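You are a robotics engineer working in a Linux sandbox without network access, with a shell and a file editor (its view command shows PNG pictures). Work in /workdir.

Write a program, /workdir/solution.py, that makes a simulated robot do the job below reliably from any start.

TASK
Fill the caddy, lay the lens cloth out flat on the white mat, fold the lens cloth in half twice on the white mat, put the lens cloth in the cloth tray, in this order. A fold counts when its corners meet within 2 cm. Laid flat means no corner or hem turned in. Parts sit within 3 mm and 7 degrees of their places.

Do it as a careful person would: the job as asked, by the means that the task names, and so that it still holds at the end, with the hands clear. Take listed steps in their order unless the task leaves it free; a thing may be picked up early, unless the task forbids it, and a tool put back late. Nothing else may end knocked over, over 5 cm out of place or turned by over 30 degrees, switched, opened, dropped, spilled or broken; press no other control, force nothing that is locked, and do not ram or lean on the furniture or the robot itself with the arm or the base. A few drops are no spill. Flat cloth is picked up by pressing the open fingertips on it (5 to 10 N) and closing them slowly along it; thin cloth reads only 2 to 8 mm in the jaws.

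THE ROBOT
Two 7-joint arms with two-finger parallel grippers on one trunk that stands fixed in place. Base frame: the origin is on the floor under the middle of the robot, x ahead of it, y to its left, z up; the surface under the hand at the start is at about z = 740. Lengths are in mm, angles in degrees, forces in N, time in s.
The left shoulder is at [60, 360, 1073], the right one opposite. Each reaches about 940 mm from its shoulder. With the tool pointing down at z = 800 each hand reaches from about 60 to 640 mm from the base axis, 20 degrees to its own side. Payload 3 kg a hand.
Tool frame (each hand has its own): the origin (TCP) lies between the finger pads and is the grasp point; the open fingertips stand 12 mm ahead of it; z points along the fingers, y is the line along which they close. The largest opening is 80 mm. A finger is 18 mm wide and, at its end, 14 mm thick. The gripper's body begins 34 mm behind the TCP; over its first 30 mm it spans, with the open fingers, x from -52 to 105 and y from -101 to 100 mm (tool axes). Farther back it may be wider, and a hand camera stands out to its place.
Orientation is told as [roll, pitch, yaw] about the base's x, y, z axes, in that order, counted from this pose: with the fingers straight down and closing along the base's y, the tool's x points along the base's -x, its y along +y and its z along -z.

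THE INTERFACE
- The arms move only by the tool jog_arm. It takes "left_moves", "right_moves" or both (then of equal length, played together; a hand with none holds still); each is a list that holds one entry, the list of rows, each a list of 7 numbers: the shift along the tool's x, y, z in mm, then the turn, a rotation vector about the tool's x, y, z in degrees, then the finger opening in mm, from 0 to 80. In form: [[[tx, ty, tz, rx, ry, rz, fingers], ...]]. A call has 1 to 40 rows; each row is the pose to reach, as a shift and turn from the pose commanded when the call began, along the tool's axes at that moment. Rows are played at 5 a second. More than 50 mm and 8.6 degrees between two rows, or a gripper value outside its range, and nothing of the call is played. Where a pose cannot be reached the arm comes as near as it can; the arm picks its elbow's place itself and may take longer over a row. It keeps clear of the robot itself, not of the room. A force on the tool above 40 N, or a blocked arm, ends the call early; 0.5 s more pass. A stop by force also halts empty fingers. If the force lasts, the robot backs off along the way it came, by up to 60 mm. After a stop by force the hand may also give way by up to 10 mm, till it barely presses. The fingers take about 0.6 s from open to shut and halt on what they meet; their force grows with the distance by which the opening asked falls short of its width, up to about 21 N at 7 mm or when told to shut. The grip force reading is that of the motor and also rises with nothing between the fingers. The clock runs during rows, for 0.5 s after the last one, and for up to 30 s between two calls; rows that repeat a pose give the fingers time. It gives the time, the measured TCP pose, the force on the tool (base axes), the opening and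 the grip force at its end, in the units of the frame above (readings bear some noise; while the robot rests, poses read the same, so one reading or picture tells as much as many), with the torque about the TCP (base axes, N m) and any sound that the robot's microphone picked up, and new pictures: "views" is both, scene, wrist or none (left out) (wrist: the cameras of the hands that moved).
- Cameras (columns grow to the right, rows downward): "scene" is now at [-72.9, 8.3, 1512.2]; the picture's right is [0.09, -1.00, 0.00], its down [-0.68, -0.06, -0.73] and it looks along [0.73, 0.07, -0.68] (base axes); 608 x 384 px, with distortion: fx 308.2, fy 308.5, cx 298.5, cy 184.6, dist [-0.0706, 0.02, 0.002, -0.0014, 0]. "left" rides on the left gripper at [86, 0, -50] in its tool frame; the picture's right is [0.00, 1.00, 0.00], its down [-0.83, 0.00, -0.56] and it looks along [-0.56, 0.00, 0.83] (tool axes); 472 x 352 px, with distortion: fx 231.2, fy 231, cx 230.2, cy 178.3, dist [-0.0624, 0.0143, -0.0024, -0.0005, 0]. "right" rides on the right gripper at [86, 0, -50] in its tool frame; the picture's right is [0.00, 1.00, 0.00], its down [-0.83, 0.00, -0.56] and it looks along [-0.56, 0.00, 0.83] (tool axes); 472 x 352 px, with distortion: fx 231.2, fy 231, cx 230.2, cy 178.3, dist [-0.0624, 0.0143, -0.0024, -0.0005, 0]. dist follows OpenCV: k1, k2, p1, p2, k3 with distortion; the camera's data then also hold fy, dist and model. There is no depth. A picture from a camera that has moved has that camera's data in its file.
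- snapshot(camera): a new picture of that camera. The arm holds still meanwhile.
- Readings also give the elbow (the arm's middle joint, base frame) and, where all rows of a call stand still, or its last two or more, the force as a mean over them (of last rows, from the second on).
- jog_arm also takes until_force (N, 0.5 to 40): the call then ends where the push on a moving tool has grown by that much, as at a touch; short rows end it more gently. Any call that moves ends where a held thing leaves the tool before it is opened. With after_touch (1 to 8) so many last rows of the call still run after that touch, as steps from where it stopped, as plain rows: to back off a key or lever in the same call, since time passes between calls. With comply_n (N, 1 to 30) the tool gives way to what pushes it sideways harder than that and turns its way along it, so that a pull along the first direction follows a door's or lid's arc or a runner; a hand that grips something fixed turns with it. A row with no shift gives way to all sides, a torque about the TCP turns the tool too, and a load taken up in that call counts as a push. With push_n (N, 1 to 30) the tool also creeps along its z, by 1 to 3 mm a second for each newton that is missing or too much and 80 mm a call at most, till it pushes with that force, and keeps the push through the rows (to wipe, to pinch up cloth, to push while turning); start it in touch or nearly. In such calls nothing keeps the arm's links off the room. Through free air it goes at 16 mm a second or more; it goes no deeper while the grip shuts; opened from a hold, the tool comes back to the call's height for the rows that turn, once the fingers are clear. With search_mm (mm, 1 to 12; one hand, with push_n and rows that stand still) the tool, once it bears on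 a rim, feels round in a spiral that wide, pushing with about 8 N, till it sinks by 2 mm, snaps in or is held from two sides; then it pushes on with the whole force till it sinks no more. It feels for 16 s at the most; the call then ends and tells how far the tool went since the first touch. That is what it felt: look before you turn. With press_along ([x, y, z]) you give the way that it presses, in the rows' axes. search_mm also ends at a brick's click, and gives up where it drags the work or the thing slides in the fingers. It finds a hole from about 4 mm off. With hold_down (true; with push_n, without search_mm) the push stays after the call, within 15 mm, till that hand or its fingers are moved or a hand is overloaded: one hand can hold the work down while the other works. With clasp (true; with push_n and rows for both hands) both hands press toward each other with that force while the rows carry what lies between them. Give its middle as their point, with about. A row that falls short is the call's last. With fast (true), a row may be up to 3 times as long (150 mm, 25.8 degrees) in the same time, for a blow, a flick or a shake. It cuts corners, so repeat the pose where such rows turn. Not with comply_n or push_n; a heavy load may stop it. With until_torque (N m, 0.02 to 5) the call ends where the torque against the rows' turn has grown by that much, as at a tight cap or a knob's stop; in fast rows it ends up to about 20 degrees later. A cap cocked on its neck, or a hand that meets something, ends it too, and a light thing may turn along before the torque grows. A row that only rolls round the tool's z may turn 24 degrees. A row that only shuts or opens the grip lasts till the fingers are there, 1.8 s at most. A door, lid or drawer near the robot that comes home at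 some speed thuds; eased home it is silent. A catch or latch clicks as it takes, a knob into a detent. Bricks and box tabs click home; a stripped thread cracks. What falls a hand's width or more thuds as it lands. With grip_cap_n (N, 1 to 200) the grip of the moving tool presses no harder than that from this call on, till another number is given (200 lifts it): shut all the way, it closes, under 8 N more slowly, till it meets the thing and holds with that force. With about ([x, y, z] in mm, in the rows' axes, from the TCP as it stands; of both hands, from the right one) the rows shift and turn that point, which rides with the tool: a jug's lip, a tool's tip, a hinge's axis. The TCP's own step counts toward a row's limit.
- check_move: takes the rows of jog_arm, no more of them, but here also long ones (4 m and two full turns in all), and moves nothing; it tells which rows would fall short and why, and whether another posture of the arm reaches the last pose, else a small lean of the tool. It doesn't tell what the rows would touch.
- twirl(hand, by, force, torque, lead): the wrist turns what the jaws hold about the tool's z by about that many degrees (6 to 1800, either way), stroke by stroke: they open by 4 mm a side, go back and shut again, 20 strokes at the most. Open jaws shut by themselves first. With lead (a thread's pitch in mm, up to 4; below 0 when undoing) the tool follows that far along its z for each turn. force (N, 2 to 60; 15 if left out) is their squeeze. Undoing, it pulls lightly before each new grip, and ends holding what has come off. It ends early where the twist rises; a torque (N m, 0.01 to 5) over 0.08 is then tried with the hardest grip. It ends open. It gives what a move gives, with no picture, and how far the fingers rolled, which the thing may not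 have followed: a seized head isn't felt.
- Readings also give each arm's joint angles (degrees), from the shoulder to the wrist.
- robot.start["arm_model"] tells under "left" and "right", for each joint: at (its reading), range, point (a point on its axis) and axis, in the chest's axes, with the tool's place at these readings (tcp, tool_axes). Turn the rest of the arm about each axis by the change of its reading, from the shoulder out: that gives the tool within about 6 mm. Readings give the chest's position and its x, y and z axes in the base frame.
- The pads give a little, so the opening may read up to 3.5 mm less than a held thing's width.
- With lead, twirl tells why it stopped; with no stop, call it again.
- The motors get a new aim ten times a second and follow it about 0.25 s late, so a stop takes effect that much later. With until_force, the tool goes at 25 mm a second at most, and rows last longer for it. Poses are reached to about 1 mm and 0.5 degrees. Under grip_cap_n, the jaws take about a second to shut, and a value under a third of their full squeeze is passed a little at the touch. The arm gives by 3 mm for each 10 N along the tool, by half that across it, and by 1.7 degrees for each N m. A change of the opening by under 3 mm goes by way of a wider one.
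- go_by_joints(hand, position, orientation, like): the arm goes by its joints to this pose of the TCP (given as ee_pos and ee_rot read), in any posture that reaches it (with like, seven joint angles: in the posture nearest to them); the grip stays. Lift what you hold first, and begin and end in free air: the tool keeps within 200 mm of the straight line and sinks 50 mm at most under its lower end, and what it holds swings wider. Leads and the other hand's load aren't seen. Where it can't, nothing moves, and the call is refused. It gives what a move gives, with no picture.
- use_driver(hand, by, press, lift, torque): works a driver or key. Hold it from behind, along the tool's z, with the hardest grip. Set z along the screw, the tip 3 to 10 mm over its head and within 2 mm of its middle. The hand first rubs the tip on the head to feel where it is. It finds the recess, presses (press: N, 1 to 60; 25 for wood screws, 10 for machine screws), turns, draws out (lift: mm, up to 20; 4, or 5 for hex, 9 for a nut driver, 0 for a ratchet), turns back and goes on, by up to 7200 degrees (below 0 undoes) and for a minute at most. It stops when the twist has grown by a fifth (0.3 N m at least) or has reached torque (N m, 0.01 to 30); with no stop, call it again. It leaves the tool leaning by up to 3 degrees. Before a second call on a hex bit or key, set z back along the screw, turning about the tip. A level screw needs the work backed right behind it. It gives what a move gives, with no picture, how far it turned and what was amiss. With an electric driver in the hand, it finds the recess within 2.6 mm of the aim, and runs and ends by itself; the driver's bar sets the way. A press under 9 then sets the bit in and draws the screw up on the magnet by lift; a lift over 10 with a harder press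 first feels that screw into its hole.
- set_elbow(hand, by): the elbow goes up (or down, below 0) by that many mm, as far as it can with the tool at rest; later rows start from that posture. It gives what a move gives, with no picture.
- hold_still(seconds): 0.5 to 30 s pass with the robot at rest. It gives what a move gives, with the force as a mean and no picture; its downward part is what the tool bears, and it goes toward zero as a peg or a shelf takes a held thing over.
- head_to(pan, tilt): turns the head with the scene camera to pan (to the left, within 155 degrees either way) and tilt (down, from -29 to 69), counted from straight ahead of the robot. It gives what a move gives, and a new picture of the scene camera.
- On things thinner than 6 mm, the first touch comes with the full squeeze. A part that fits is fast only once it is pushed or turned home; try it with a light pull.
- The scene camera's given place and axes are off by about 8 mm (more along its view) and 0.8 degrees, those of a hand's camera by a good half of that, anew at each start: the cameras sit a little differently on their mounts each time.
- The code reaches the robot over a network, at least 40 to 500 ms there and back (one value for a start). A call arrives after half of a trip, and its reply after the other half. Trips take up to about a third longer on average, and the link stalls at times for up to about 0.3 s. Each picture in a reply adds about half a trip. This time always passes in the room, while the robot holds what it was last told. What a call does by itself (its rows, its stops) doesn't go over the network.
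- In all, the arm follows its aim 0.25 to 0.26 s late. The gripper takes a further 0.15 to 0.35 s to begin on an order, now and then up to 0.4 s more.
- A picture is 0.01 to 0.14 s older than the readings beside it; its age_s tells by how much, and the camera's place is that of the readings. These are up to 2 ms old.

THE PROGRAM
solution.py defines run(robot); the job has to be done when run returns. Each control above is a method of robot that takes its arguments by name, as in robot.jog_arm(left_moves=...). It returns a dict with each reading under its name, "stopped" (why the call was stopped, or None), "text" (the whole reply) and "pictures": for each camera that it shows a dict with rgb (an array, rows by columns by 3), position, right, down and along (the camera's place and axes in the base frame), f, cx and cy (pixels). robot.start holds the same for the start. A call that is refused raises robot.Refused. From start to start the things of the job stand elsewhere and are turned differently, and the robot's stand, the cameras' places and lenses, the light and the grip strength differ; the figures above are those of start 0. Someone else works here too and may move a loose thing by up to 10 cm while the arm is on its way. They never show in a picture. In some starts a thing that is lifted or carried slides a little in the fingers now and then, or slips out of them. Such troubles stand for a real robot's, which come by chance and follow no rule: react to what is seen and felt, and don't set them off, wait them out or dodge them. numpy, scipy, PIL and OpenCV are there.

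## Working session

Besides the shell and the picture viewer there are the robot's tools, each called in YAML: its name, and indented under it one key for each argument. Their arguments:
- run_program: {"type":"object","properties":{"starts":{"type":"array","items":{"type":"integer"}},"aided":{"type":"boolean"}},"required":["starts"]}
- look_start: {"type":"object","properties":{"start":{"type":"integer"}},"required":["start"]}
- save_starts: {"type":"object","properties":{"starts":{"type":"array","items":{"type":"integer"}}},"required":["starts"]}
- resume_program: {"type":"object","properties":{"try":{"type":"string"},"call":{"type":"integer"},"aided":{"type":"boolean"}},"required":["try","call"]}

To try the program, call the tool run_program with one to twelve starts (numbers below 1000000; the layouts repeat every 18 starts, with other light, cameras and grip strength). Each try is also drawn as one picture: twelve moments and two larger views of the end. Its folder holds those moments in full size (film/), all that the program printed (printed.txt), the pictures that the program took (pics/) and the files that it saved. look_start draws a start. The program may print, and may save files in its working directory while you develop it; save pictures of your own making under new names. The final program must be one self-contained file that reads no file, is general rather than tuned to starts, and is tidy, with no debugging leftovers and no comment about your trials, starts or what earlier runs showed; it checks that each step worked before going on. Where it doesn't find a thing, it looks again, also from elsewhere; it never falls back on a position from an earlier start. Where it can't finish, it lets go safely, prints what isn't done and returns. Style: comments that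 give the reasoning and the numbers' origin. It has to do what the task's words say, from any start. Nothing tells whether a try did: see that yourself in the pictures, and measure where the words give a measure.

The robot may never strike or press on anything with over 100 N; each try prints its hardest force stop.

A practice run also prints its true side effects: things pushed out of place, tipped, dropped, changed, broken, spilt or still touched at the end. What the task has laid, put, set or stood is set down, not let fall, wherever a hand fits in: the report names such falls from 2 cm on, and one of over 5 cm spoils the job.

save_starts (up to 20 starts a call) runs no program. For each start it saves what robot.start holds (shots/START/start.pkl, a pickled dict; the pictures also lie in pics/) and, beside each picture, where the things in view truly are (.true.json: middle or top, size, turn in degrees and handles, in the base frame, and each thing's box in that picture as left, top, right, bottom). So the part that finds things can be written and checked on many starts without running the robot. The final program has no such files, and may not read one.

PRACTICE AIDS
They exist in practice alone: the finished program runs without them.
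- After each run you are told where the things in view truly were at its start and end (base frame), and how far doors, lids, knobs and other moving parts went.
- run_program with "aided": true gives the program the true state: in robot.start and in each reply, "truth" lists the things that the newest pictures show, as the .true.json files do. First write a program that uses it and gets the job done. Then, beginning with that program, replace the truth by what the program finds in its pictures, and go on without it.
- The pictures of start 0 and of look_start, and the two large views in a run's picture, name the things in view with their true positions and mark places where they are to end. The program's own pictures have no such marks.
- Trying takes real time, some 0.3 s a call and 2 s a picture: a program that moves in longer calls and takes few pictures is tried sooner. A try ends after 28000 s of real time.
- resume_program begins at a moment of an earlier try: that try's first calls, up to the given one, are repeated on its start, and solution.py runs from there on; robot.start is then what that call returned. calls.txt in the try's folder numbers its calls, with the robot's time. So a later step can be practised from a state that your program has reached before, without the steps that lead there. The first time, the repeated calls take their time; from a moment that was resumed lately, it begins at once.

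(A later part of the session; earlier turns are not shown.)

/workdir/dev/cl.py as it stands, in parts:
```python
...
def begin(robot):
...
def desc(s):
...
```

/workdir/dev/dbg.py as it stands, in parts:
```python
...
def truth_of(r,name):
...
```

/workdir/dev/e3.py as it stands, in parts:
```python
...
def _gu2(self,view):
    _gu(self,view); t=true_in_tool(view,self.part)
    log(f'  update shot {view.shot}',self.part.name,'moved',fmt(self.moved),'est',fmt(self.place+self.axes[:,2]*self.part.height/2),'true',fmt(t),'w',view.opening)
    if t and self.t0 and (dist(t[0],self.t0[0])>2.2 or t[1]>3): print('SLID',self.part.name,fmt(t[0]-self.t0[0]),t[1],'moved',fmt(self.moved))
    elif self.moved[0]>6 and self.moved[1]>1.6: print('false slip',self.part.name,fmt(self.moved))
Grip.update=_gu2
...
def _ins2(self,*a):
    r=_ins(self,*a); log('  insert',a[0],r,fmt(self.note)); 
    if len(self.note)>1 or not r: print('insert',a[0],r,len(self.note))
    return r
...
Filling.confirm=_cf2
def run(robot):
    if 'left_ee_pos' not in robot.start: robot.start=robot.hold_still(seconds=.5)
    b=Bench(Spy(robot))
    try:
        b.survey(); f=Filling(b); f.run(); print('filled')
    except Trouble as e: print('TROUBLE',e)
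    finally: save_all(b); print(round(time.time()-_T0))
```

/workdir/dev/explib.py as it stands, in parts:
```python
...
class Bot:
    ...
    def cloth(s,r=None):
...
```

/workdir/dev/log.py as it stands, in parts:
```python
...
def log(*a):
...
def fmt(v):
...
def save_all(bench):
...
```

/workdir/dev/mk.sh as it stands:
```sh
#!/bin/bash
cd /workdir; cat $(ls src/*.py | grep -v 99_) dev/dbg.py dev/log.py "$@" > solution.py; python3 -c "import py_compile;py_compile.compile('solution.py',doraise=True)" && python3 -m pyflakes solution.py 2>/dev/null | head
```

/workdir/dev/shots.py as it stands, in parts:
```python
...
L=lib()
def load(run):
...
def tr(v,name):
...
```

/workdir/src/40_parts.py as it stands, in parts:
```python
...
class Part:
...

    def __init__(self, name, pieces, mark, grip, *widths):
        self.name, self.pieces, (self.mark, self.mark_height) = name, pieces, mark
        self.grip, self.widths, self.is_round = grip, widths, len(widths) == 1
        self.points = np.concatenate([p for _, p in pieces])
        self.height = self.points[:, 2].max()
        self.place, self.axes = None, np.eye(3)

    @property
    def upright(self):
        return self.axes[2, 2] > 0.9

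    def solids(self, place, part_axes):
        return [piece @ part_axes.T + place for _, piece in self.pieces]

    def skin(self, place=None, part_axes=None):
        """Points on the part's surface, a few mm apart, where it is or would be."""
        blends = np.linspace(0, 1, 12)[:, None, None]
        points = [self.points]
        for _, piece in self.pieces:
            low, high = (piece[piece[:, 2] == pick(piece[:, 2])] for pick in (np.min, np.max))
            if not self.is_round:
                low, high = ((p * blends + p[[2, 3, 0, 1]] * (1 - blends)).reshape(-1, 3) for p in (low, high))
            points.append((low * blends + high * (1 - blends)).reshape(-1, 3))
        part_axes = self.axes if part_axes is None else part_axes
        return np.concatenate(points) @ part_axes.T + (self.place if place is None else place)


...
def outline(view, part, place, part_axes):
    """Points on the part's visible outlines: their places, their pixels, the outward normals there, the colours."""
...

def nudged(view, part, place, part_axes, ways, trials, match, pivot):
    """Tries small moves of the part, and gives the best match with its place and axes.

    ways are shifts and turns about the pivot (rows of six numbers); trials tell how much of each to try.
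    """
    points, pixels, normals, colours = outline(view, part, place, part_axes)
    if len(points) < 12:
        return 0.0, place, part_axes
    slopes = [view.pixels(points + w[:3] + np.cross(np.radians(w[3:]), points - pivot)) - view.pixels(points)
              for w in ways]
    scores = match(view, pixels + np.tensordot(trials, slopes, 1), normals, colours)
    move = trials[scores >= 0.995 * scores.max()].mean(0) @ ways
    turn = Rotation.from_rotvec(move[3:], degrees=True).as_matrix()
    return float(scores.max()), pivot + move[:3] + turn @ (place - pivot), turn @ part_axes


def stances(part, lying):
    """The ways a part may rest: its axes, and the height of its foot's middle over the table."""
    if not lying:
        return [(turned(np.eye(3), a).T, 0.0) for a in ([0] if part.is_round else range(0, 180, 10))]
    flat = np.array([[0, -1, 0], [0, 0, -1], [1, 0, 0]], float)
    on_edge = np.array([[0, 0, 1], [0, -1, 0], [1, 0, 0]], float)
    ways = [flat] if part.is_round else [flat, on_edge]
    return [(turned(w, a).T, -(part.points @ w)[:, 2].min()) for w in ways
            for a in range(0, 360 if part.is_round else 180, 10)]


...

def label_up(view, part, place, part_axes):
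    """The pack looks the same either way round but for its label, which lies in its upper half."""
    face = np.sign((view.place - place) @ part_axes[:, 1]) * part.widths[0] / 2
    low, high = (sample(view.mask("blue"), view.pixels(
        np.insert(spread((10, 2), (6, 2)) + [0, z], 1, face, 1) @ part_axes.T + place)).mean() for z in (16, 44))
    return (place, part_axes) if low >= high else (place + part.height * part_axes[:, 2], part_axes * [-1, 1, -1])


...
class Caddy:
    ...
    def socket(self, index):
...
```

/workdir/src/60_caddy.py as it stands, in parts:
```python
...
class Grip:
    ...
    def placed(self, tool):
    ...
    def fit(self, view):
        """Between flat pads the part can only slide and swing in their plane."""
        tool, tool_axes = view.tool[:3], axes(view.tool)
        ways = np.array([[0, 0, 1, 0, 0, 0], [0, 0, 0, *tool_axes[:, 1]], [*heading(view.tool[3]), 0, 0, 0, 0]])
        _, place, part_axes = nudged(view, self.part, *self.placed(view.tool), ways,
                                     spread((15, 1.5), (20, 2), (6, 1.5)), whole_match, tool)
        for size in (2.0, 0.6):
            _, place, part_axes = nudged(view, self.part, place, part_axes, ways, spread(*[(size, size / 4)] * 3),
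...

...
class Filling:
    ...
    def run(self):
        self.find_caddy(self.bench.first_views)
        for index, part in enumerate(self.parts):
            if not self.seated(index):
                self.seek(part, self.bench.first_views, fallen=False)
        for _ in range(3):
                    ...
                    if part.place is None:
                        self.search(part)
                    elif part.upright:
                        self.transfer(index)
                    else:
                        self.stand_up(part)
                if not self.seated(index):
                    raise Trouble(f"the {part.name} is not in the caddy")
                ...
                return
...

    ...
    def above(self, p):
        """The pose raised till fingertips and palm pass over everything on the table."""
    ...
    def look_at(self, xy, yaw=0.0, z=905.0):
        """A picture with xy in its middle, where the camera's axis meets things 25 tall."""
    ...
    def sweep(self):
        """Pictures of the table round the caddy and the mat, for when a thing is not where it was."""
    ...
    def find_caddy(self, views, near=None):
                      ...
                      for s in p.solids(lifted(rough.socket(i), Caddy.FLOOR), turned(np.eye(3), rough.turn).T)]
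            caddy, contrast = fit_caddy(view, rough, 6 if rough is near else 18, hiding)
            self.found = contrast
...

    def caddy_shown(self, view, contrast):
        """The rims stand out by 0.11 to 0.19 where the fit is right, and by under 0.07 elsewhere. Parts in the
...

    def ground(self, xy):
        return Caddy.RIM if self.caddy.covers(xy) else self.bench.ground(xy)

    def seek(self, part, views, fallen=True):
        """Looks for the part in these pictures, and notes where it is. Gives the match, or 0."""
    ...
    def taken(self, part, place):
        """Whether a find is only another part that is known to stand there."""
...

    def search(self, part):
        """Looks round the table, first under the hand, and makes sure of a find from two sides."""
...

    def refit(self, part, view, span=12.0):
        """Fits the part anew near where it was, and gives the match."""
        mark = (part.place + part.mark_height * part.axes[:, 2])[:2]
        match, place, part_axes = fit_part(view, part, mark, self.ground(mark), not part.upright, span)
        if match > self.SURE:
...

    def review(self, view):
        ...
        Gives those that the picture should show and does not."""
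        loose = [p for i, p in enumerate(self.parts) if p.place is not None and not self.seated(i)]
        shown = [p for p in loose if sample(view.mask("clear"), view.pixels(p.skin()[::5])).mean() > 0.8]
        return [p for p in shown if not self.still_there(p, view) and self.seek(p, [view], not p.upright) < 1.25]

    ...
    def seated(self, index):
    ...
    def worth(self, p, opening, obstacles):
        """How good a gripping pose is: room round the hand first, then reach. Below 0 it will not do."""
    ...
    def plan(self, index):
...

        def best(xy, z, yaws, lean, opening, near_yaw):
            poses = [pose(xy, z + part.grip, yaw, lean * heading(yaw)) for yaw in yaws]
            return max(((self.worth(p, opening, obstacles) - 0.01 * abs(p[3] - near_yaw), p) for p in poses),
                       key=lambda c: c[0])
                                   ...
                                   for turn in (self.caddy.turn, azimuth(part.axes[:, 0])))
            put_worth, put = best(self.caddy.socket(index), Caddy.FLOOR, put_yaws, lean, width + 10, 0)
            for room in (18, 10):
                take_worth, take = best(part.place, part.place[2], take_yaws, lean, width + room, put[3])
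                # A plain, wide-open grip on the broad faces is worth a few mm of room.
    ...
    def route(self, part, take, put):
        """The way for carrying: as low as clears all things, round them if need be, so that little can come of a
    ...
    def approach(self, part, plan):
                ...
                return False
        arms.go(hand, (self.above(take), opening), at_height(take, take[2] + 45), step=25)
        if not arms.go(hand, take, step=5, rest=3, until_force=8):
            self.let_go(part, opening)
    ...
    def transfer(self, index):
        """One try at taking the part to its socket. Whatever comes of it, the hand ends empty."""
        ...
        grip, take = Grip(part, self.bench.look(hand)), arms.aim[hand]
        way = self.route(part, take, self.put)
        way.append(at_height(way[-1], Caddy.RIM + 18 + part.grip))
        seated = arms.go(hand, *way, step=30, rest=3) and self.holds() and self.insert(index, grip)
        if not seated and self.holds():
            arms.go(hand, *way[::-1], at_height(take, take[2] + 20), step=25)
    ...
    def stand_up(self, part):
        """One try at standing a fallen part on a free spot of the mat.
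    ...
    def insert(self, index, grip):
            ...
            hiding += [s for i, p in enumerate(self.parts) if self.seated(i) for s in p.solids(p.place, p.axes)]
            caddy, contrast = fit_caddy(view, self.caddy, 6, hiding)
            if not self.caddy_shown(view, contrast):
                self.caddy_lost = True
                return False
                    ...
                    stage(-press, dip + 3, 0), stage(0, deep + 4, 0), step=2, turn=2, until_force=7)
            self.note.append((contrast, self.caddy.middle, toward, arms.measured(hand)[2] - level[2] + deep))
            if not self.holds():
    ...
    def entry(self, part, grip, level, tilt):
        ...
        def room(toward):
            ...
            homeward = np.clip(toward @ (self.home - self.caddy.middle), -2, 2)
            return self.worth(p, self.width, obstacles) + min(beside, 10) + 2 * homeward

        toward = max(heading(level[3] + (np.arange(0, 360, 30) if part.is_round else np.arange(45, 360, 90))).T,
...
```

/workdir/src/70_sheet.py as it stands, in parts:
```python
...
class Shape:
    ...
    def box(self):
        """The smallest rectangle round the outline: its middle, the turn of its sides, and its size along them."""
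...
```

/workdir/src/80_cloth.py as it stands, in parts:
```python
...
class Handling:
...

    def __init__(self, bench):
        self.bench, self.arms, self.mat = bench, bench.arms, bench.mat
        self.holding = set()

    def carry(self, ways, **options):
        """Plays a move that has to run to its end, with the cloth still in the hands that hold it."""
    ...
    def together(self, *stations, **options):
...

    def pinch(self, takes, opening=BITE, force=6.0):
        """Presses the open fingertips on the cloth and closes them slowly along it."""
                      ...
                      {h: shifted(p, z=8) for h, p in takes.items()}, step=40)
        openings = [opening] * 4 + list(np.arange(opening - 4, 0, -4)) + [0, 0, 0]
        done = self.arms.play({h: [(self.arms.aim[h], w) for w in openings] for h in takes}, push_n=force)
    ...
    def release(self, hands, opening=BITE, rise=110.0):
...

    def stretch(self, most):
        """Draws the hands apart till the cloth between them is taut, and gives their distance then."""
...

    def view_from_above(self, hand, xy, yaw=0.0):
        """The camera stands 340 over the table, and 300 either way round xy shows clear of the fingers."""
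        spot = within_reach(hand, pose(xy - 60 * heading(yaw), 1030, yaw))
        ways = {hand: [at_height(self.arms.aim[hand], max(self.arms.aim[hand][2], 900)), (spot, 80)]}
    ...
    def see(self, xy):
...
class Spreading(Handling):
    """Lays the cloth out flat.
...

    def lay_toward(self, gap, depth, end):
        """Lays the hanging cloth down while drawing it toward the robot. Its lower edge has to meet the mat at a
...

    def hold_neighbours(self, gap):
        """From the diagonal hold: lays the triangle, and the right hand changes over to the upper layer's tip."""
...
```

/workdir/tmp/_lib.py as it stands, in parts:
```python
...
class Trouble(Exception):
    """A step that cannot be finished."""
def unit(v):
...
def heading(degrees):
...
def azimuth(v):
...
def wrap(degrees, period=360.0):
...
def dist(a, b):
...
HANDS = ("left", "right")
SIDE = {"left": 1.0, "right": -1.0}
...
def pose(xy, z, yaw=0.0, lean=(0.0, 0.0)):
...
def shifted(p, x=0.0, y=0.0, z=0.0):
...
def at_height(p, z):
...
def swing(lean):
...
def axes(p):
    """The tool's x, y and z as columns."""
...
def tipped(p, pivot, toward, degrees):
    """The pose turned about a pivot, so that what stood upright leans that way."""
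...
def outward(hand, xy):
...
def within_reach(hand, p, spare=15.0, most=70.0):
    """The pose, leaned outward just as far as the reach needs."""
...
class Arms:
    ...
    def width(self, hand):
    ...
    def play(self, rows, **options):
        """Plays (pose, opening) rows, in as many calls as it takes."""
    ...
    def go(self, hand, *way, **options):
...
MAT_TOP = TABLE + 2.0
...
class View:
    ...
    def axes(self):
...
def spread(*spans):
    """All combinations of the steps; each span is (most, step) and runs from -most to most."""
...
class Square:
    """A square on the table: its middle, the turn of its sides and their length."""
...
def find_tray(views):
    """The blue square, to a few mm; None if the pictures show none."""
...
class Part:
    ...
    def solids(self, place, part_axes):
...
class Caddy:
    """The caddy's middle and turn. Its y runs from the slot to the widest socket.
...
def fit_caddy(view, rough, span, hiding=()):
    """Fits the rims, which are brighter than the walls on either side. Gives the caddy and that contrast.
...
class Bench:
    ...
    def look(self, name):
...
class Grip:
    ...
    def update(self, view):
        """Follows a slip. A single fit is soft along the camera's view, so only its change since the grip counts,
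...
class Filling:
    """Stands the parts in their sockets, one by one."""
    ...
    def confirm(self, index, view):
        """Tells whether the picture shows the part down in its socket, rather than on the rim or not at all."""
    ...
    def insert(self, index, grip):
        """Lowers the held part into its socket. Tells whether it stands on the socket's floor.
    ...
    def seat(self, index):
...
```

```bash
cd /workdir; python3 dev/shots.py /tmp/a.png 4 0.75 026_start0:47,49 026_start13:44 026_start3:40 026_start16:47,49,50,51; python3 - <<'E'
import sys; sys.path.insert(0,'/workdir/dev')
from shots import *
for r in ('026_start1','026_start6'):
    vs,m=load(r); print(r,len(vs),[(v.shot,v.call,(lambda t:t and (t['centre'],t['tilt']))(tr(v,'air blower'))) for v in vs if v.shot>5][:14])
vs,m=load('026_start6'); print([(v.shot,v.call) for v in vs[30:50]])
E
```

```text
026_start1 28 [(6, 12, ([585.0, 291.0, 794.0], 0)), (7, 14, ([585.0, 291.0, 794.0], 0)), (8, 17, ([585.0, 291.0, 794.0], 0)), (9, 19, ([585.0, 292.0, 794.0], 1)), (10, 21, ([811.0, 207.0, 835.0], 1)), (11, 25, ([791.0, 204.0, 807.0], 24)), (12, 31, ([791.0, 204.0, 807.0], 24)), (13, 33, ([791.0, 204.0, 807.0], 24)), (14, 35, ([791.0, 204.0, 807.0], 24)), (15, 37, ([791.0, 204.0, 807.0], 24)), (16, 39, ([791.0, 204.0, 807.0], 24)), (17, 41, ([791.0, 204.0, 807.0], 24)), (18, 43, ([791.0, 204.0, 807.0], 24)), (19, 45, ([791.0, 204.0, 807.0], 24))]
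026_start6 71 [(6, 12, ([689.0, 542.0, 794.0], 0)), (7, 14, ([689.0, 542.0, 794.0], 0)), (8, 17, ([689.0, 542.0, 794.0], 0)), (9, 19, ([689.0, 543.0, 794.0], 1)), (10, 21, ([810.0, 606.0, 836.0], 1)), (11, 26, ([810.0, 607.0, 802.0], 0)), (12, 28, ([810.0, 607.0, 802.0], 0)), (13, 31, ([810.0, 607.0, 802.0], 0)), (14, 33, ([810.0, 607.0, 802.0], 0)), (15, 35, ([810.0, 607.0, 802.0], 0)), (16, 40, ([809.0, 606.0, 802.0], 0)), (17, 42, ([809.0, 606.0, 802.0], 0)), (18, 45, ([809.0, 606.0, 802.0], 0)), (19, 47, ([809.0, 606.0, 802.0], 0))]
[(30, 79), (31, 84), (32, 86), (33, 88), (34, 90), (35, 92), (36, 94), (37, 96), (38, 98), (39, 100), (40, 102), (41, 104), (42, 106), (43, 108), (44, 110), (45, 112), (46, 114), (47, 116), (48, 119), (49, 123)]
```

View /tmp/a.png

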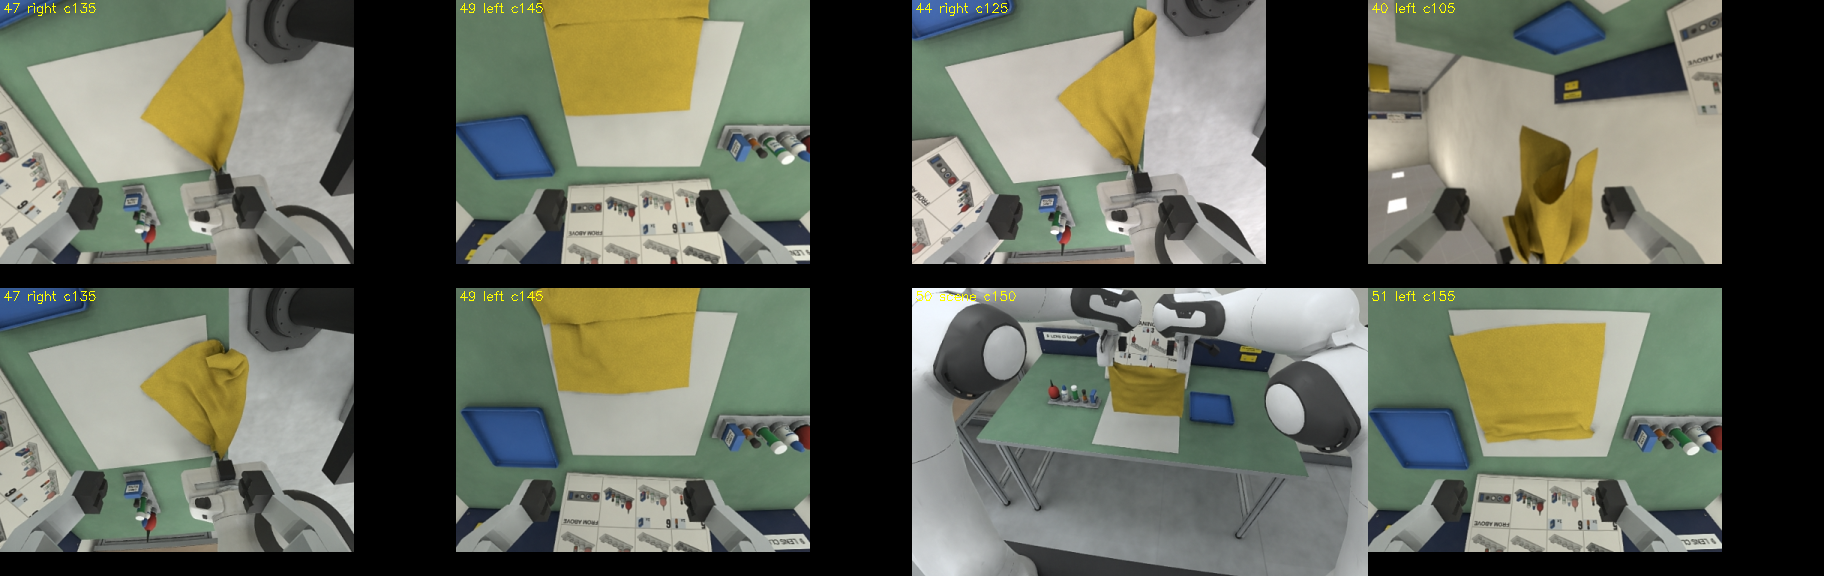

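```bash
cd /workdir; ls -la --time-style=full-iso runs/026_start*/all.pkl | awk '{print $7}' | tr '\n' ' '; sed -n '20,28p' runs/026_start1/calls.txt | cut -c1-200; cat > /tmp/t.py <<'E'
import sys; sys.path.insert(0,'/workdir/dev')
from shots import *
vs,mat=load('026_start6')
class B: arms=None
for i in (11,31,32):
    v=vs[i]; f=L.Filling(B); f.caddy=L.Caddy([808.4,515.5],0)
    c,k=L.fit_caddy(v,f.caddy,6,[s for j,p in enumerate(f.parts) for s in p.solids(*f.seat(j))]); print(i,c.middle,c.turn,k,np.round(v.tool))
    f.caddy=c
    for j in range(5): print('  ',j,f.confirm(j,v),np.round(f.verdict,2),end='')
    print()
vs,mat=load('026_start1')
for i in (9,10,11): print(np.round(vs[i].tool,1),vs[i].opening)
E
python3 /tmp/t.py; python3 dev/shots.py /tmp/a.png 4 0.8 026_start1:10,11,12 026_start6:32
```

```text
15:22:43.491431419 15:15:25.775412957 15:21:02.375427154 15:24:05.399434873 15:17:46.859418907 15:19:02.847422112 20 39.4 s jog_arm
21 39.5 s snapshot
22 41.3 s jog_arm
23 46.0 s jog_arm
24 48.0 s jog_arm
25 48.1 s snapshot
26 49.2 s jog_arm
27 57.7 s jog_arm
28 59.1 s jog_arm
11 [809.8 516.2] 2.5999999999999943 0.06536202132701874 [809. 607. 881.  -0.  10.   0.]
   0 True [1.71 0.87]   1 False [0.51 0.52]   2 False [0.4  0.58]   3 False [0.5  0.61]   4 False [0.73 0.  ]
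31 [806.9 516.6] 0.19999999999998863 0.09624892473220825 [811. 422. 878.   1.   1.  -0.]
   0 False [0. 0.]   1 True [1.54 0.71]   2 True [1.91 1.02]   3 True [1.45 0.95]   4 True [1.66 1.15]
32 [809.5 517.9] 1.5999999999999943 0.04478694126009941 [749. 518. 924.   0.   0.   0.]
   0 True [1.75 1.05]   1 True [1.69 0.84]   2 True [1.85 1.04]   3 True [1.54 0.94]   4 True [1.26 0.79]
[ 5.846e+02  2.928e+02  8.286e+02 -1.000e-01  0.000e+00  2.000e-01] 9.4
[8.106e+02 2.075e+02 8.692e+02 0.000e+00 0.000e+00 2.000e-01] 9.4
[ 8.090e+02  2.062e+02  8.690e+02  3.000e-01  3.000e-01 -2.000e-01] 0.3
```

View /tmp/a.png

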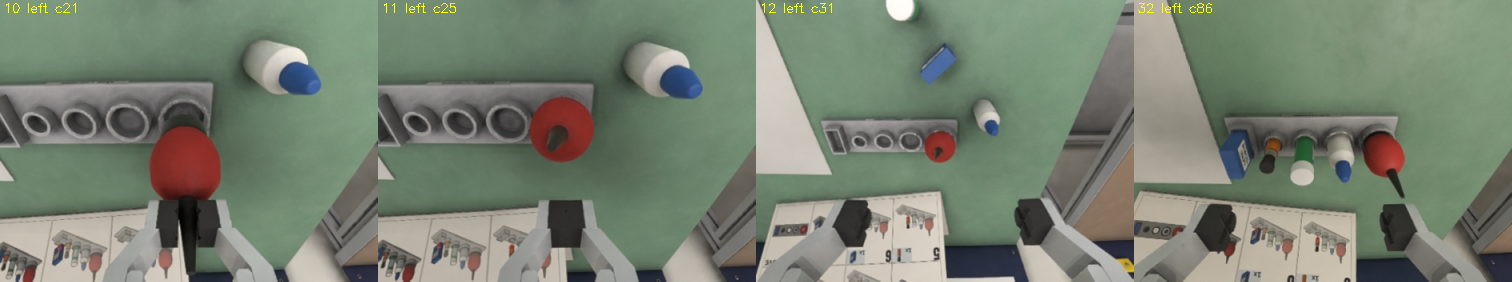

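```bash
cd /workdir; python3 - <<'E'
p='src/40_parts.py'; s=open(p).read()
s=s.replace('''    @property
    def upright(self):
        return self.axes[2, 2] > 0.9
''','''    @property
    def lean(self):
        return float(np.degrees(np.arccos(np.clip(self.axes[2, 2], -1, 1))))

    @property
    def upright(self):
        return self.lean < 1

    @property
    def lying(self):
        return self.lean > 70
''')
old=s[s.index('def nudged('):s.index('def stances(')]
new='''def nudged(views, part, place, part_axes, ways, trials, match, pivot):
    """Tries small moves of the part, and gives the best match in these pictures with its place and axes.

    ways are shifts and turns about the pivot (rows of six numbers); trials tell how much of each to try.
    """
    scores = np.zeros(len(trials))
    for view in views:
        points, pixels, normals, colours = outline(view, part, place, part_axes)
        if len(points) < 12:
            return 0.0, place, part_axes
        slopes = [view.pixels(points + w[:3] + np.cross(np.radians(w[3:]), points - pivot)) - view.pixels(points)
                  for w in ways]
        scores += match(view, pixels + np.tensordot(trials, slopes, 1), normals, colours) / len(views)
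    move = trials[scores >= 0.995 * scores.max()].mean(0) @ ways
    turn = Rotation.from_rotvec(move[3:], degrees=True).as_matrix()
    return float(scores.max()), pivot + move[:3] + turn @ (place - pivot), turn @ part_axes


'''
s=s.replace(old,new)
s=s.replace('nudged(view, ','nudged([view], ')
s=s.replace('''def label_up(''','''def fit_leaning(views, part, socket, level_axes):
    """The part caught askew in or on its socket, fitted to two pictures: the match, its place and its axes."""
    fits = []
    for lean, toward in itertools.product((8, 18, 28, 38, 48), range(0, 360, 24)):
        part_axes = swing(-lean * heading(toward)) @ level_axes
        place = socket + [0, 0, 8 - (part.points @ part_axes[2]).min()]
        fits.append(nudged(views, part, place, part_axes, np.eye(6)[:3], spread((12, 3), (12, 3), (9, 3)),
                           whole_match, place))
    best = max(fits, key=lambda f: f[0])
    for size in (2.5, 2.0, 1.2, 0.6):
        trials = spread(*[(size, size)] * 3, *[(2 * size, size)] * 2, (0, 1) if part.is_round else (2 * size, 2 * size))
        best = nudged(views, part, *best[1:], np.eye(6), trials, whole_match, best[1] + best[2][:, 2] * part.height / 2)
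    return best


def label_up(''')
open(p,'w').write(s)

p='src/60_caddy.py'; s=open(p).read()
s=s.replace('nudged(view, ','nudged([view], ')
s=s.replace('''                        self.search(part)
                    elif part.upright:
                        self.transfer(index)
                    else:
                        self.stand_up(part)
''','''                        self.search(index)
                    elif part.lying:
                        self.stand_up(part)
                    else:
                        self.transfer(index)
''')
old=s[s.index('            caddy, contrast = fit_caddy(view, rough, 6 if'):s.index('            for index, part in enumerate(self.parts):\n                if self.confirm')]
new='''            caddy = self.measure_caddy(view, rough, 6 if rough is near else 18, hiding)
            if caddy is None:
                continue
            self.caddy, self.home = caddy, caddy.middle if self.home is None or rough is not near else self.home
'''
s=s.replace(old,new)
old=s[s.index('    def caddy_shown('):s.index('    def ground(self')]
new='''    def measure_caddy(self, view, rough, span, hiding):
        """The rims stand out by 0.11 to 0.19 where the fit is right, and by under 0.07 elsewhere. Parts in the
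        caddy hide and shade them, but then these show that it has stayed. None if it is not there."""
        caddy, contrast = fit_caddy(view, rough, span, hiding)
        self.found = contrast
        if contrast > 0.085:
            return caddy
        stayed = any(self.seated(i) and self.confirm(i, view) for i in range(len(self.parts)))
        return self.caddy if stayed else None

'''
s=s.replace(old,new)
s=s.replace('''            caddy, contrast = fit_caddy(view, self.caddy, 6, hiding)
            if not self.caddy_shown(view, contrast):
''','''            caddy = self.measure_caddy(view, self.caddy, 6, hiding)
            if caddy is None:
''').replace('self.note.append((contrast,','self.note.append((self.found,')
old=s[s.index('    def search(self'):s.index('    def refit(')]
new='''    def search(self, index):
        """Looks round the table, first under the hand, and makes sure of a find from two sides."""
        part, here = self.parts[index], self.arms.aim[self.hand][:2]
        if dist(here, self.caddy.socket(index)) < 50:
            match, place, part_axes = fit_leaning(self.two_views(self.caddy.socket(index)), part, *self.seat(index))
            if match > 1.25 and not self.taken(part, place + part_axes[:, 2] * part.mark_height):
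                part.place, part.axes = place, part_axes
                if part.lean < 4 and place[2] < Caddy.FLOOR + 3:
                    part.place, part.axes = self.seat(index)
                return
        for view in itertools.chain((self.look_at(here, z=980) for _ in range(1)), self.sweep()):
            if self.seek(part, [view]) and self.seek(part, self.two_views(part.place + part.axes[:, 2] * part.height / 2)) > 1.25:
                return
        part.place = None
        raise Trouble(f"the {part.name} was not found")

    def two_views(self, point):
        return [self.look_at(point[:2], azimuth(outward(self.hand, point)) + turn, 920) for turn in (-50, 40)]

'''
s=s.replace(old,new)
s=s.replace("self.ground(mark), not part.upright, span)","self.ground(mark), part.lying, span)")
s=s.replace("if p.place is not None and not self.seated(i)]\n        shown","if p.place is not None and not self.seated(i)\n                 and (p.upright or p.lying)]\n        shown")
s=s.replace("self.seek(p, [view], not p.upright) < 1.25","self.seek(p, [view], p.lying) < 1.25")
s=s.replace('''        def best(xy, z, yaws, lean, opening, near_yaw):
            poses = [pose(xy, z + part.grip, yaw, lean * heading(yaw)) for yaw in yaws]
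''','''        def best(foot, askew, yaws, lean, opening, near_yaw):
            poses = [tipped(pose(foot, foot[2] + part.grip, yaw, lean * heading(yaw)), foot, unit(part.axes[:2, 2]), askew)
                     for yaw in yaws]
''')
s=s.replace("best(self.caddy.socket(index), Caddy.FLOOR, put_yaws,","best(self.seat(index)[0], 0, put_yaws,").replace("best(part.place, part.place[2], take_yaws,","best(part.place, part.lean, take_yaws,")
s=s.replace('''        arms.go(hand, (self.above(take), opening), at_height(take, take[2] + 45), step=25)
''','''        before = shifted(take, *(45 * (np.array([0, 0, 1]) if part.lying else part.axes[:, 2])))
        arms.go(hand, (self.above(before), opening), before, step=25)
''')
s=s.replace('''        way = self.route(part, take, self.put)
''','''        way = self.route(part, take, self.put)
        if not part.upright:
            way.insert(0, shifted(take, *(16 * part.axes[:, 2])))
''')
s=s.replace('''            return self.worth(p, self.width, obstacles) + min(beside, 10) + 2 * homeward
''','''            # The part can swing between the pads, but has to follow a tilt across them.
            across = abs(toward @ axes(level)[:2, 1])
            return self.worth(p, self.width, obstacles) + min(beside, 10) + 1.5 * homeward + 8 * across
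''')
open(p,'w').write(s)
p='dev/e3.py'; s=open(p).read()
i=s.index('def run(robot)')
open('dev/cadlog.py','w').write(s[:i].replace("print('SLID'","log('SLID'").replace("print('false slip'","log('false slip'").replace("print('insert'","log('RETRY insert'")+'''
_fl=fit_leaning
def fit_leaning(views,part,*a):
    r=_fl(views,part,*a); t=truth_of({'truth':views[0].truth},part.name); log('  leaning',fmt(r[0]),fmt(r[1]+r[2][:,2]*part.height/2),fmt(r[2][:,2]*57),'true',t and (t['centre'],t['tilt'])); return r
''')
open(p,'w').write(s[i:])
E
grep -n "upright" src/60_caddy.py | cut -c1-140; dev/mk.sh dev/cadlog.py dev/e3.py
```

```text
17:        """The pose close to near that stands the part upright with its foot at this place."""
18:        upright = Rotation.from_rotvec(np.cross(self.placed(near)[1][:, 2], [0, 0, 1])).as_matrix() @ axes(near)
19:        return pose_of(foot - upright @ self.place, upright, near[3])
200:                 and (p.upright or p.lying)]
211:        return (part.place is not None and part.upright and self.caddy is not None and dist(part.place[:2], self.caddy.socket(index)) < 
216:        part, (socket, upright) = self.parts[index], self.seat(index)
217:        down, up = (nudged([view], part, socket + [0, 0, z], upright, np.eye(6)[:3], spread((1, 1), (1, 1), (2, 1)),
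242:        The hand may lean about the line along which it closes, by the same angle in both; the part stays upright.
295:        arms, hand, upright = self.arms, self.hand, part.upright
302:            if part in self.review(self.bench.look(hand)) or part.upright != upright:
311:        if upright and (self.refit(part, self.bench.look(hand), 6) < self.NEAR or dist(part.place, seen) > 5):
336:        if not part.upright:
```

```bash
cd /workdir; python3 - <<'E'
p='src/60_caddy.py'; s=open(p).read()
old=s[s.index('    def search(self'):s.index('        for view in itertools.chain((self.look_at(here')]
new='''    def search(self, index):
        """Looks at the part's socket, under the hand and round the table, and makes sure of a find from two sides."""
        part, here = self.parts[index], self.arms.aim[self.hand][:2]
        match, part.place, part.axes = fit_leaning(self.two_views(self.caddy.socket(index)), part, *self.seat(index))
        if match > 1.25 and not self.taken(part, part.place + part.axes[:, 2] * part.mark_height):
            if part.lean < 4 and part.place[2] < Caddy.FLOOR + 3:
                part.place, part.axes = self.seat(index)
            return
'''
s=s.replace(old,new)
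s=s.replace('''        upright = Rotation.from_rotvec(np.cross(self.placed(near)[1][:, 2], [0, 0, 1])).as_matrix() @ axes(near)
''','''        up = self.placed(near)[1][:, 2]
        upright = swing(unit(up[:2]) * np.degrees(np.arccos(min(up[2], 1)))) @ axes(near)
''')
open(p,'w').write(s)
E
python3 - <<'E'
import sys; sys.path.insert(0,'/workdir/dev')
from shots import *
up=L.unit([.3,.1,.9]); print(L.swing(L.unit(up[:2])*np.degrees(np.arccos(up[2])))@up)
E
dev/mk.sh dev/cadlog.py dev/e3.py
```

```text
[1.89930730e-16 5.43199516e-17 1.00000000e+00]
```

resume_program:
  try: "026_start1"
  call: 30
  aided: true

```text
start 1: the program ran to its end; ended at 233 s after 93 calls; force stops 0; side effects: none; picture: runs/027_start1/film.png
truly, at the start (base frame, mm): air blower middle [585.0, 291.0, 794.0], turned -29.0 degrees; fluid bottle middle [756.0, 276.0, 782.0], turned 165.0 degrees; swab tube middle [618.0, 166.0, 780.0], turned 29.0 degrees; dust brush middle [587.0, 12.0, 773.0], turned -112.0 degrees; tissue pack middle [678.0, 201.0, 770.0], turned -48.0 degrees; lens cloth middle [607.0, -513.0, 756.0], its own corners [[699.0, -506.0, 741.0], [651.0, -594.0, 741.0], [576.0, -590.0, 741.0], [525.0, -395.0, 738.0]], 33% lying open; white mat top [740.0, -200.0, 742.0], turned -90.0 degrees; clean tray top [943.0, -471.0, 744.0], turned -73.0 degrees; caddy middle [810.0, 115.0, 752.0], turned -90.0 degrees
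truly, at the end (base frame, mm): air blower middle [808.0, 208.0, 802.0], turned -32.0 degrees; fluid bottle middle [809.0, 153.0, 790.0], turned -76.0 degrees; swab tube middle [808.0, 106.0, 788.0], turned 29.0 degrees; dust brush middle [808.0, 63.0, 781.0], turned -111.0 degrees; tissue pack middle [809.0, 20.0, 778.0], turned 1.0 degrees; lens cloth middle [607.0, -513.0, 756.0], its own corners [[699.0, -506.0, 741.0], [651.0, -594.0, 741.0], [576.0, -590.0, 741.0], [525.0, -395.0, 738.0]], 33% lying open; white mat top [740.0, -200.0, 742.0], turned -90.0 degrees; clean tray top [943.0, -471.0, 744.0], turned -73.0 degrees; caddy middle [808.0, 115.0, 752.0], turned -90.0 degrees; leaflet middle [1080.0, 10.0, 873.0], turned -83.0 degrees
filled
300
```

```bash
cd /workdir; grep -v "refit\|route\|confirm.*False" runs/027_start1/log.txt | sed 's/\[[0-9]*s c\([0-9]*\)\] /c\1 /; s/, /,/g' | cut -c1-170 | head -24
```

```text
  caddy [809.1,114.8] 0.20 0.14 [False,False,False,False,False]
  seek air blower [0,1,2,3,4,5] 1.53 [786.6,197.6,817.6] [0.0,0.0,1.0] true ([791.0,204.0,807.0],24)
  seek fluid bottle [0,1,2,3,4,5] 2.10 [756.4,277.8,782.0] [0.0,0.0,1.0] true ([756.0,276.0,782.0],0)
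  seek swab tube [0,1,2,3,4,5] 2.43 [617.5,166.9,780.0] [0.0,0.0,1.0] true ([618.0,166.0,780.0],0)
  seek dust brush [0,1,2,3,4,5] 1.67 [586.6,12.6,773.0] [0.0,0.0,1.0] true ([587.0,12.0,773.0],0)
  seek tissue pack [0,1,2,3,4,5] 2.13 [682.0,207.6,770.0] [0.0,0.0,1.0] true ([678.0,201.0,770.0],0)
c12 plan(0) -> ([786.6,197.6,851.6,0.0,0.0,0.0],28)
  seek air blower [7] 0.00 0.0 0.0 true ([791.0,204.0,807.0],24)
c14 approach(air blower,<function Filling.transfer.<locals>.<lambda> at 0x7f39d96cbc) -> False
  leaning 2.03 [791.2,204.0,806.9] [-22.9,-4.6,52.0] true ([791.0,204.0,807.0],24)
c18 search(0) -> None
c18 plan(0) -> ([777.5,201.3,837.9,0.0,23.7,4.7],28)
c20 plan(0) -> ([777.5,201.3,837.9,0.0,23.7,4.7],28)
c25 approach(air blower,<function Filling.transfer.<locals>.<lambda> at 0x7f39d96cbc) -> True
  grip shot 11 air blower est [0.1,0.3,33.8] true ([-0.7,-0.7,34.1],24) w 9.7
  update shot 12 air blower moved (3.36,1.17) est [0.1,0.3,33.8] true ([0.1,-1.1,33.5],1) w 9.6
  insert 0 True ((0.19,[808.4,115.9],[-0.0,-1.0],0.09))
  confirm shot 13 0 True (1.77,0.89)
c33 plan(1) -> ([755.4,276.8,794.0,-45.0,14.1,-14.1],50)
c35 plan(1) -> ([755.8,277.2,794.0,-45.0,14.1,-14.1],50)
c39 approach(fluid bottle,<function Filling.transfer.<locals>.<lambda> at 0x7f39d443fe) -> True
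  grip shot 16 fluid bottle est [3.8,0.2,14.0] true ([4.2,-0.3,12.8],3) w 30.5
  update shot 17 fluid bottle moved (3.13,1.34) est [3.8,0.2,14.0] true ([4.9,-0.4,14.2],1) w 30.5
  insert 1 True ((0.17,[808.0,114.8],[-1.0,0.3],1.01))
```

```bash
cd /workdir; cat > dev/restore.py <<'E'
import sys,pickle,numpy as np
sys.path.insert(0,'/workdir/dev')
from shots import *
run=sys.argv[1]; d=pickle.load(open(f'/workdir/runs/{run}/all.pkl','rb')); vs,mat=load(run); t=L.find_tray(vs[:6])
r=lambda a:[round(float(x),3) for x in a]
print(f'''
def restore(b,yaws=None):
    b.mounts.update({{k:np.array(v) for k,v in { {k:r(v) for k,v in d['mounts'].items()} }.items()}})
    b.whites.update({{k:np.array(v) for k,v in { {k:r(v) for k,v in d['whites'].items()} }.items()}})
    b.mat=Square({r(mat.middle)},{mat.turn},{mat.side}); b.tray=Square({r(t.middle)},{t.turn},190); b.cloth_log=1
    for h in HANDS:
        if b.arms.width(h)<14: b.arms.opening[h]=0
''')
E
python3 dev/restore.py 026_start16 > dev/r16.py
python3 - <<'E'
p='/workdir/src/80_cloth.py'; s=open(p).read()
s=s.replace('''    def stretch(self, most):''','''    def smooth_out(self, hands, outward_way, opening=BITE + 8, force=4.0):
        """Undoes a pinch on the mat. The hand moves on as it opens, so the inner fingertip keeps the cloth taut
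        while the outer one draws the pleat out."""
        arms = self.arms
        self.holding -= set(hands)
        starts = {h: at_height(arms.aim[h], self.TOUCH + 4) for h in hands}
        arms.move({h: [starts[h]] for h in hands}, step=10)
        shares = [0, 0, 0, *np.linspace(0, 1, 12)[1:], 1]
        arms.play({h: [(shifted(starts[h], *(share * self.DRAW * outward_way)), share * opening) for share in shares]
                   for h in hands}, push_n=force)
        arms.move({h: [shifted(arms.aim[h], z=110)] for h in hands}, step=30)

    def stretch(self, most):''')
s=s.replace('''
    def __init__(self, bench):
        self.bench, self.arms, self.mat''','''    DRAW = 36.0                 # how far the hand moves on while it undoes a pinch

    def __init__(self, bench):
        self.bench, self.arms, self.mat''')
old=s[s.index('    def lay_toward('):s.index('    def hold_neighbours')]
s=s.replace(old,'').replace('    def view_from_above(',old+'    def view_from_above(')
s=s.replace("def pinch(self, takes, opening=BITE, force=6.0)","def pinch(self, takes, opening=BITE, force=7.5)").replace("[opening] * 4 + list","[opening] * 6 + list")
s=s.replace("spot = within_reach(hand, pose(xy - 60 * heading(yaw), 1030, yaw))","spot = within_reach(hand, pose(xy - 90 * heading(yaw), 1030, yaw))")
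open(p,'w').write(s)
E
cat > src/85_fold.py <<'E'


class Folding(Handling):
    """Folds the flat cloth twice and puts it in the tray."""

    def fold_first(self, shape):
        """Lifts the cloth by its middle line, so that the halves hang side by side, and lays them down together."""
        middle, turn, size = shape.box()
        gap = size[1] - 2 * self.INSET[1]
        self.pinch({h: within_reach(h, pose(middle + SIDE[h] * gap / 2 * heading(turn + 90), self.TOUCH,
                                            turn - 90 * SIDE[h]), 8) for h in HANDS})
        self.together({h: shifted(self.arms.aim[h], z=170) for h in HANDS}, step=25)
        self.lay_toward(gap, 130, np.array([self.mat.middle[0] - 135, middle[1]]))
        self.release(HANDS, 40)

    def scoop(self, hand, edge, inward, opening=60.0):
        """Takes all layers at an edge: one fingertip slides on the mat, the other presses on the cloth."""
        take = pose(edge + (opening / 2 - 8) * inward, self.TOUCH, wrap(azimuth(inward) + 90, 180), 4 * inward)
        self.pinch({hand: within_reach(hand, take, 8)}, opening, 5.5)

    def fold_second(self, shape):
        middle, turn, size = shape.box()
        hand = "left" if self.mat.middle[1] > 0 else "right"
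        out = SIDE[hand] * heading(turn + 90)
        self.scoop(hand, middle + size[1] / 2 * out, -out)
        out, end = np.array([0, SIDE[hand]]), self.mat.middle + [-70, 25 * SIDE[hand]]

        def at(along, z):
            return within_reach(hand, pose(end + along * out, MAT_TOP + z))

        self.carry({hand: [shifted(self.arms.aim[hand], *(-30 * out), 100), at(50, 290)]}, step=25, rest=2)
        self.bench.look("scene")
        self.carry({hand: [at(50, 252), at(-10, 220), at(-150, 105)]}, step=20, rest=1)
        self.bench.look(hand)
        self.carry({hand: [at(-110, 95)]}, step=20, rest=1)
        self.bench.look(hand)
        self.carry({hand: [at(-75, 60), at(-62, 30)]}, step=15, rest=1)
        self.bench.look(hand)
        self.smooth_out([hand], out)
E
cat > dev/x4.py <<'E'
def run(robot):
    b=begin(robot); A=b.arms; restore(b)
    try:
        c=Spreading(b); c.holding=set(HANDS); f=Folding(b)
        c.smooth_out(HANDS,np.array([1.,0])); s=c.see(c.place); desc(s); log('flat',_CLOCK)
        f.fold_first(s); s=c.see(c.place-[50,0]); desc(s); log('fold1',_CLOCK)
        f.fold_second(s); s=c.see(c.place-[50,0]); desc(s); log('fold2',_CLOCK)
    except (Trouble,Mishap) as e: print('TROUBLE',e)
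    finally: save_all(b); print(round(time.time()-_T0))
E
cat > dev/lg.sh <<'E'
#!/bin/bash
# compact cloth log of a run
f=/workdir/runs/$1/log.txt; if grep -q '^filled' $f; then sed -n '/^filled/,$p' $f; else cat $f; fi | sed 's/\[[0-9]*s c\([0-9]*\)\] /c\1 /; s/, /,/g' | grep -v "${2:-XXXX}" | cut -c1-175
E
chmod +x dev/lg.sh; dev/mk.sh dev/cl.py dev/r16.py dev/x4.py; sed -n '150,153p' runs/026_start16/calls.txt
```

```text
150 326.2 s snapshot
151 332.2 s jog_arm
152 334.1 s jog_arm
153 335.9 s jog_arm
```

resume_program:
  try: "026_start16"
  call: 151
  aided: true

```text
start 16: the program ran to its end; ended at 352 s after 7 calls; force stops 0; side effects: clean cloth is still touched; picture: runs/028_start16/film.png
truly, at the start (base frame, mm): air blower middle [692.0, 411.0, 794.0], turned -64.0 degrees; fluid bottle middle [668.0, 549.0, 782.0], turned -121.0 degrees; swab tube middle [655.0, 301.0, 780.0], turned 85.0 degrees; dust brush middle [741.0, 160.0, 775.0], turned 176.0 degrees; tissue pack middle [695.0, 341.0, 770.0], turned -177.0 degrees; lens cloth middle [609.0, -225.0, 757.0], its own corners [[692.0, -250.0, 741.0], [596.0, -316.0, 752.0], [563.0, -292.0, 741.0], [581.0, -95.0, 764.0]], 33% lying open; white mat top [740.0, 100.0, 742.0], turned -90.0 degrees; clean tray top [851.0, -208.0, 744.0], turned -90.0 degrees; caddy middle [810.0, 415.0, 752.0], turned -90.0 degrees
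truly, at the end (base frame, mm): air blower middle [810.0, 508.0, 802.0], turned -64.0 degrees; fluid bottle middle [809.0, 453.0, 790.0], turned -121.0 degrees; swab tube middle [809.0, 406.0, 788.0], turned 85.0 degrees; dust brush middle [810.0, 363.0, 781.0], turned 175.0 degrees; tissue pack middle [809.0, 321.0, 778.0], turned 180.0 degrees; lens cloth middle [732.0, 66.0, 745.0], its own corners [[635.0, -84.0, 744.0], [829.0, -62.0, 743.0], [847.0, 208.0, 743.0], [597.0, 190.0, 743.0]], 85% lying open; white mat top [740.0, 100.0, 742.0], turned -90.0 degrees; clean tray top [851.0, -208.0, 744.0], turned -90.0 degrees; cloth tray middle [851.0, -208.0, 750.0], turned -90.0 degrees; caddy middle [809.0, 415.0, 752.0], turned -90.0 degrees; leaflet middle [1092.0, 103.0, 873.0], turned -94.0 degrees
TROUBLE the cloth is not in the fingers
499
```

```bash
cd /workdir; dev/lg.sh 028_start16; python3 dev/shots.py /tmp/a.png 4 0.75 028_start16:0-7
```

```text
   c4 off right [480.0,-301.2,1030.0,20.0,0.0,0.0] [0.6,-0.4,-6.2,0.1,0.4,-0.2] [34.8,-20.0,-26.3,145.4,-11.3,52.9,-3.4]
c5 shot 0 left own [[609,-77,745],[853,-57,743],[846,214,743],[592,197,743]] top 764.0 open 0.93
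  shape area 0.88 box [726.6,68.8] 3.78 [265.9,277.7] corners [([612,-76],97),([846,-54],115),([842,212],93),([592,192],106)] hems 3
flat [341.5,5]
c7 pinch l [721.7,191.0,755.6,-86.5,0.3,0.2] w0.3 F8.6 r [735.3,-50.2,755.6,93.8,0.4,0.0] w1.9 F7.3
```

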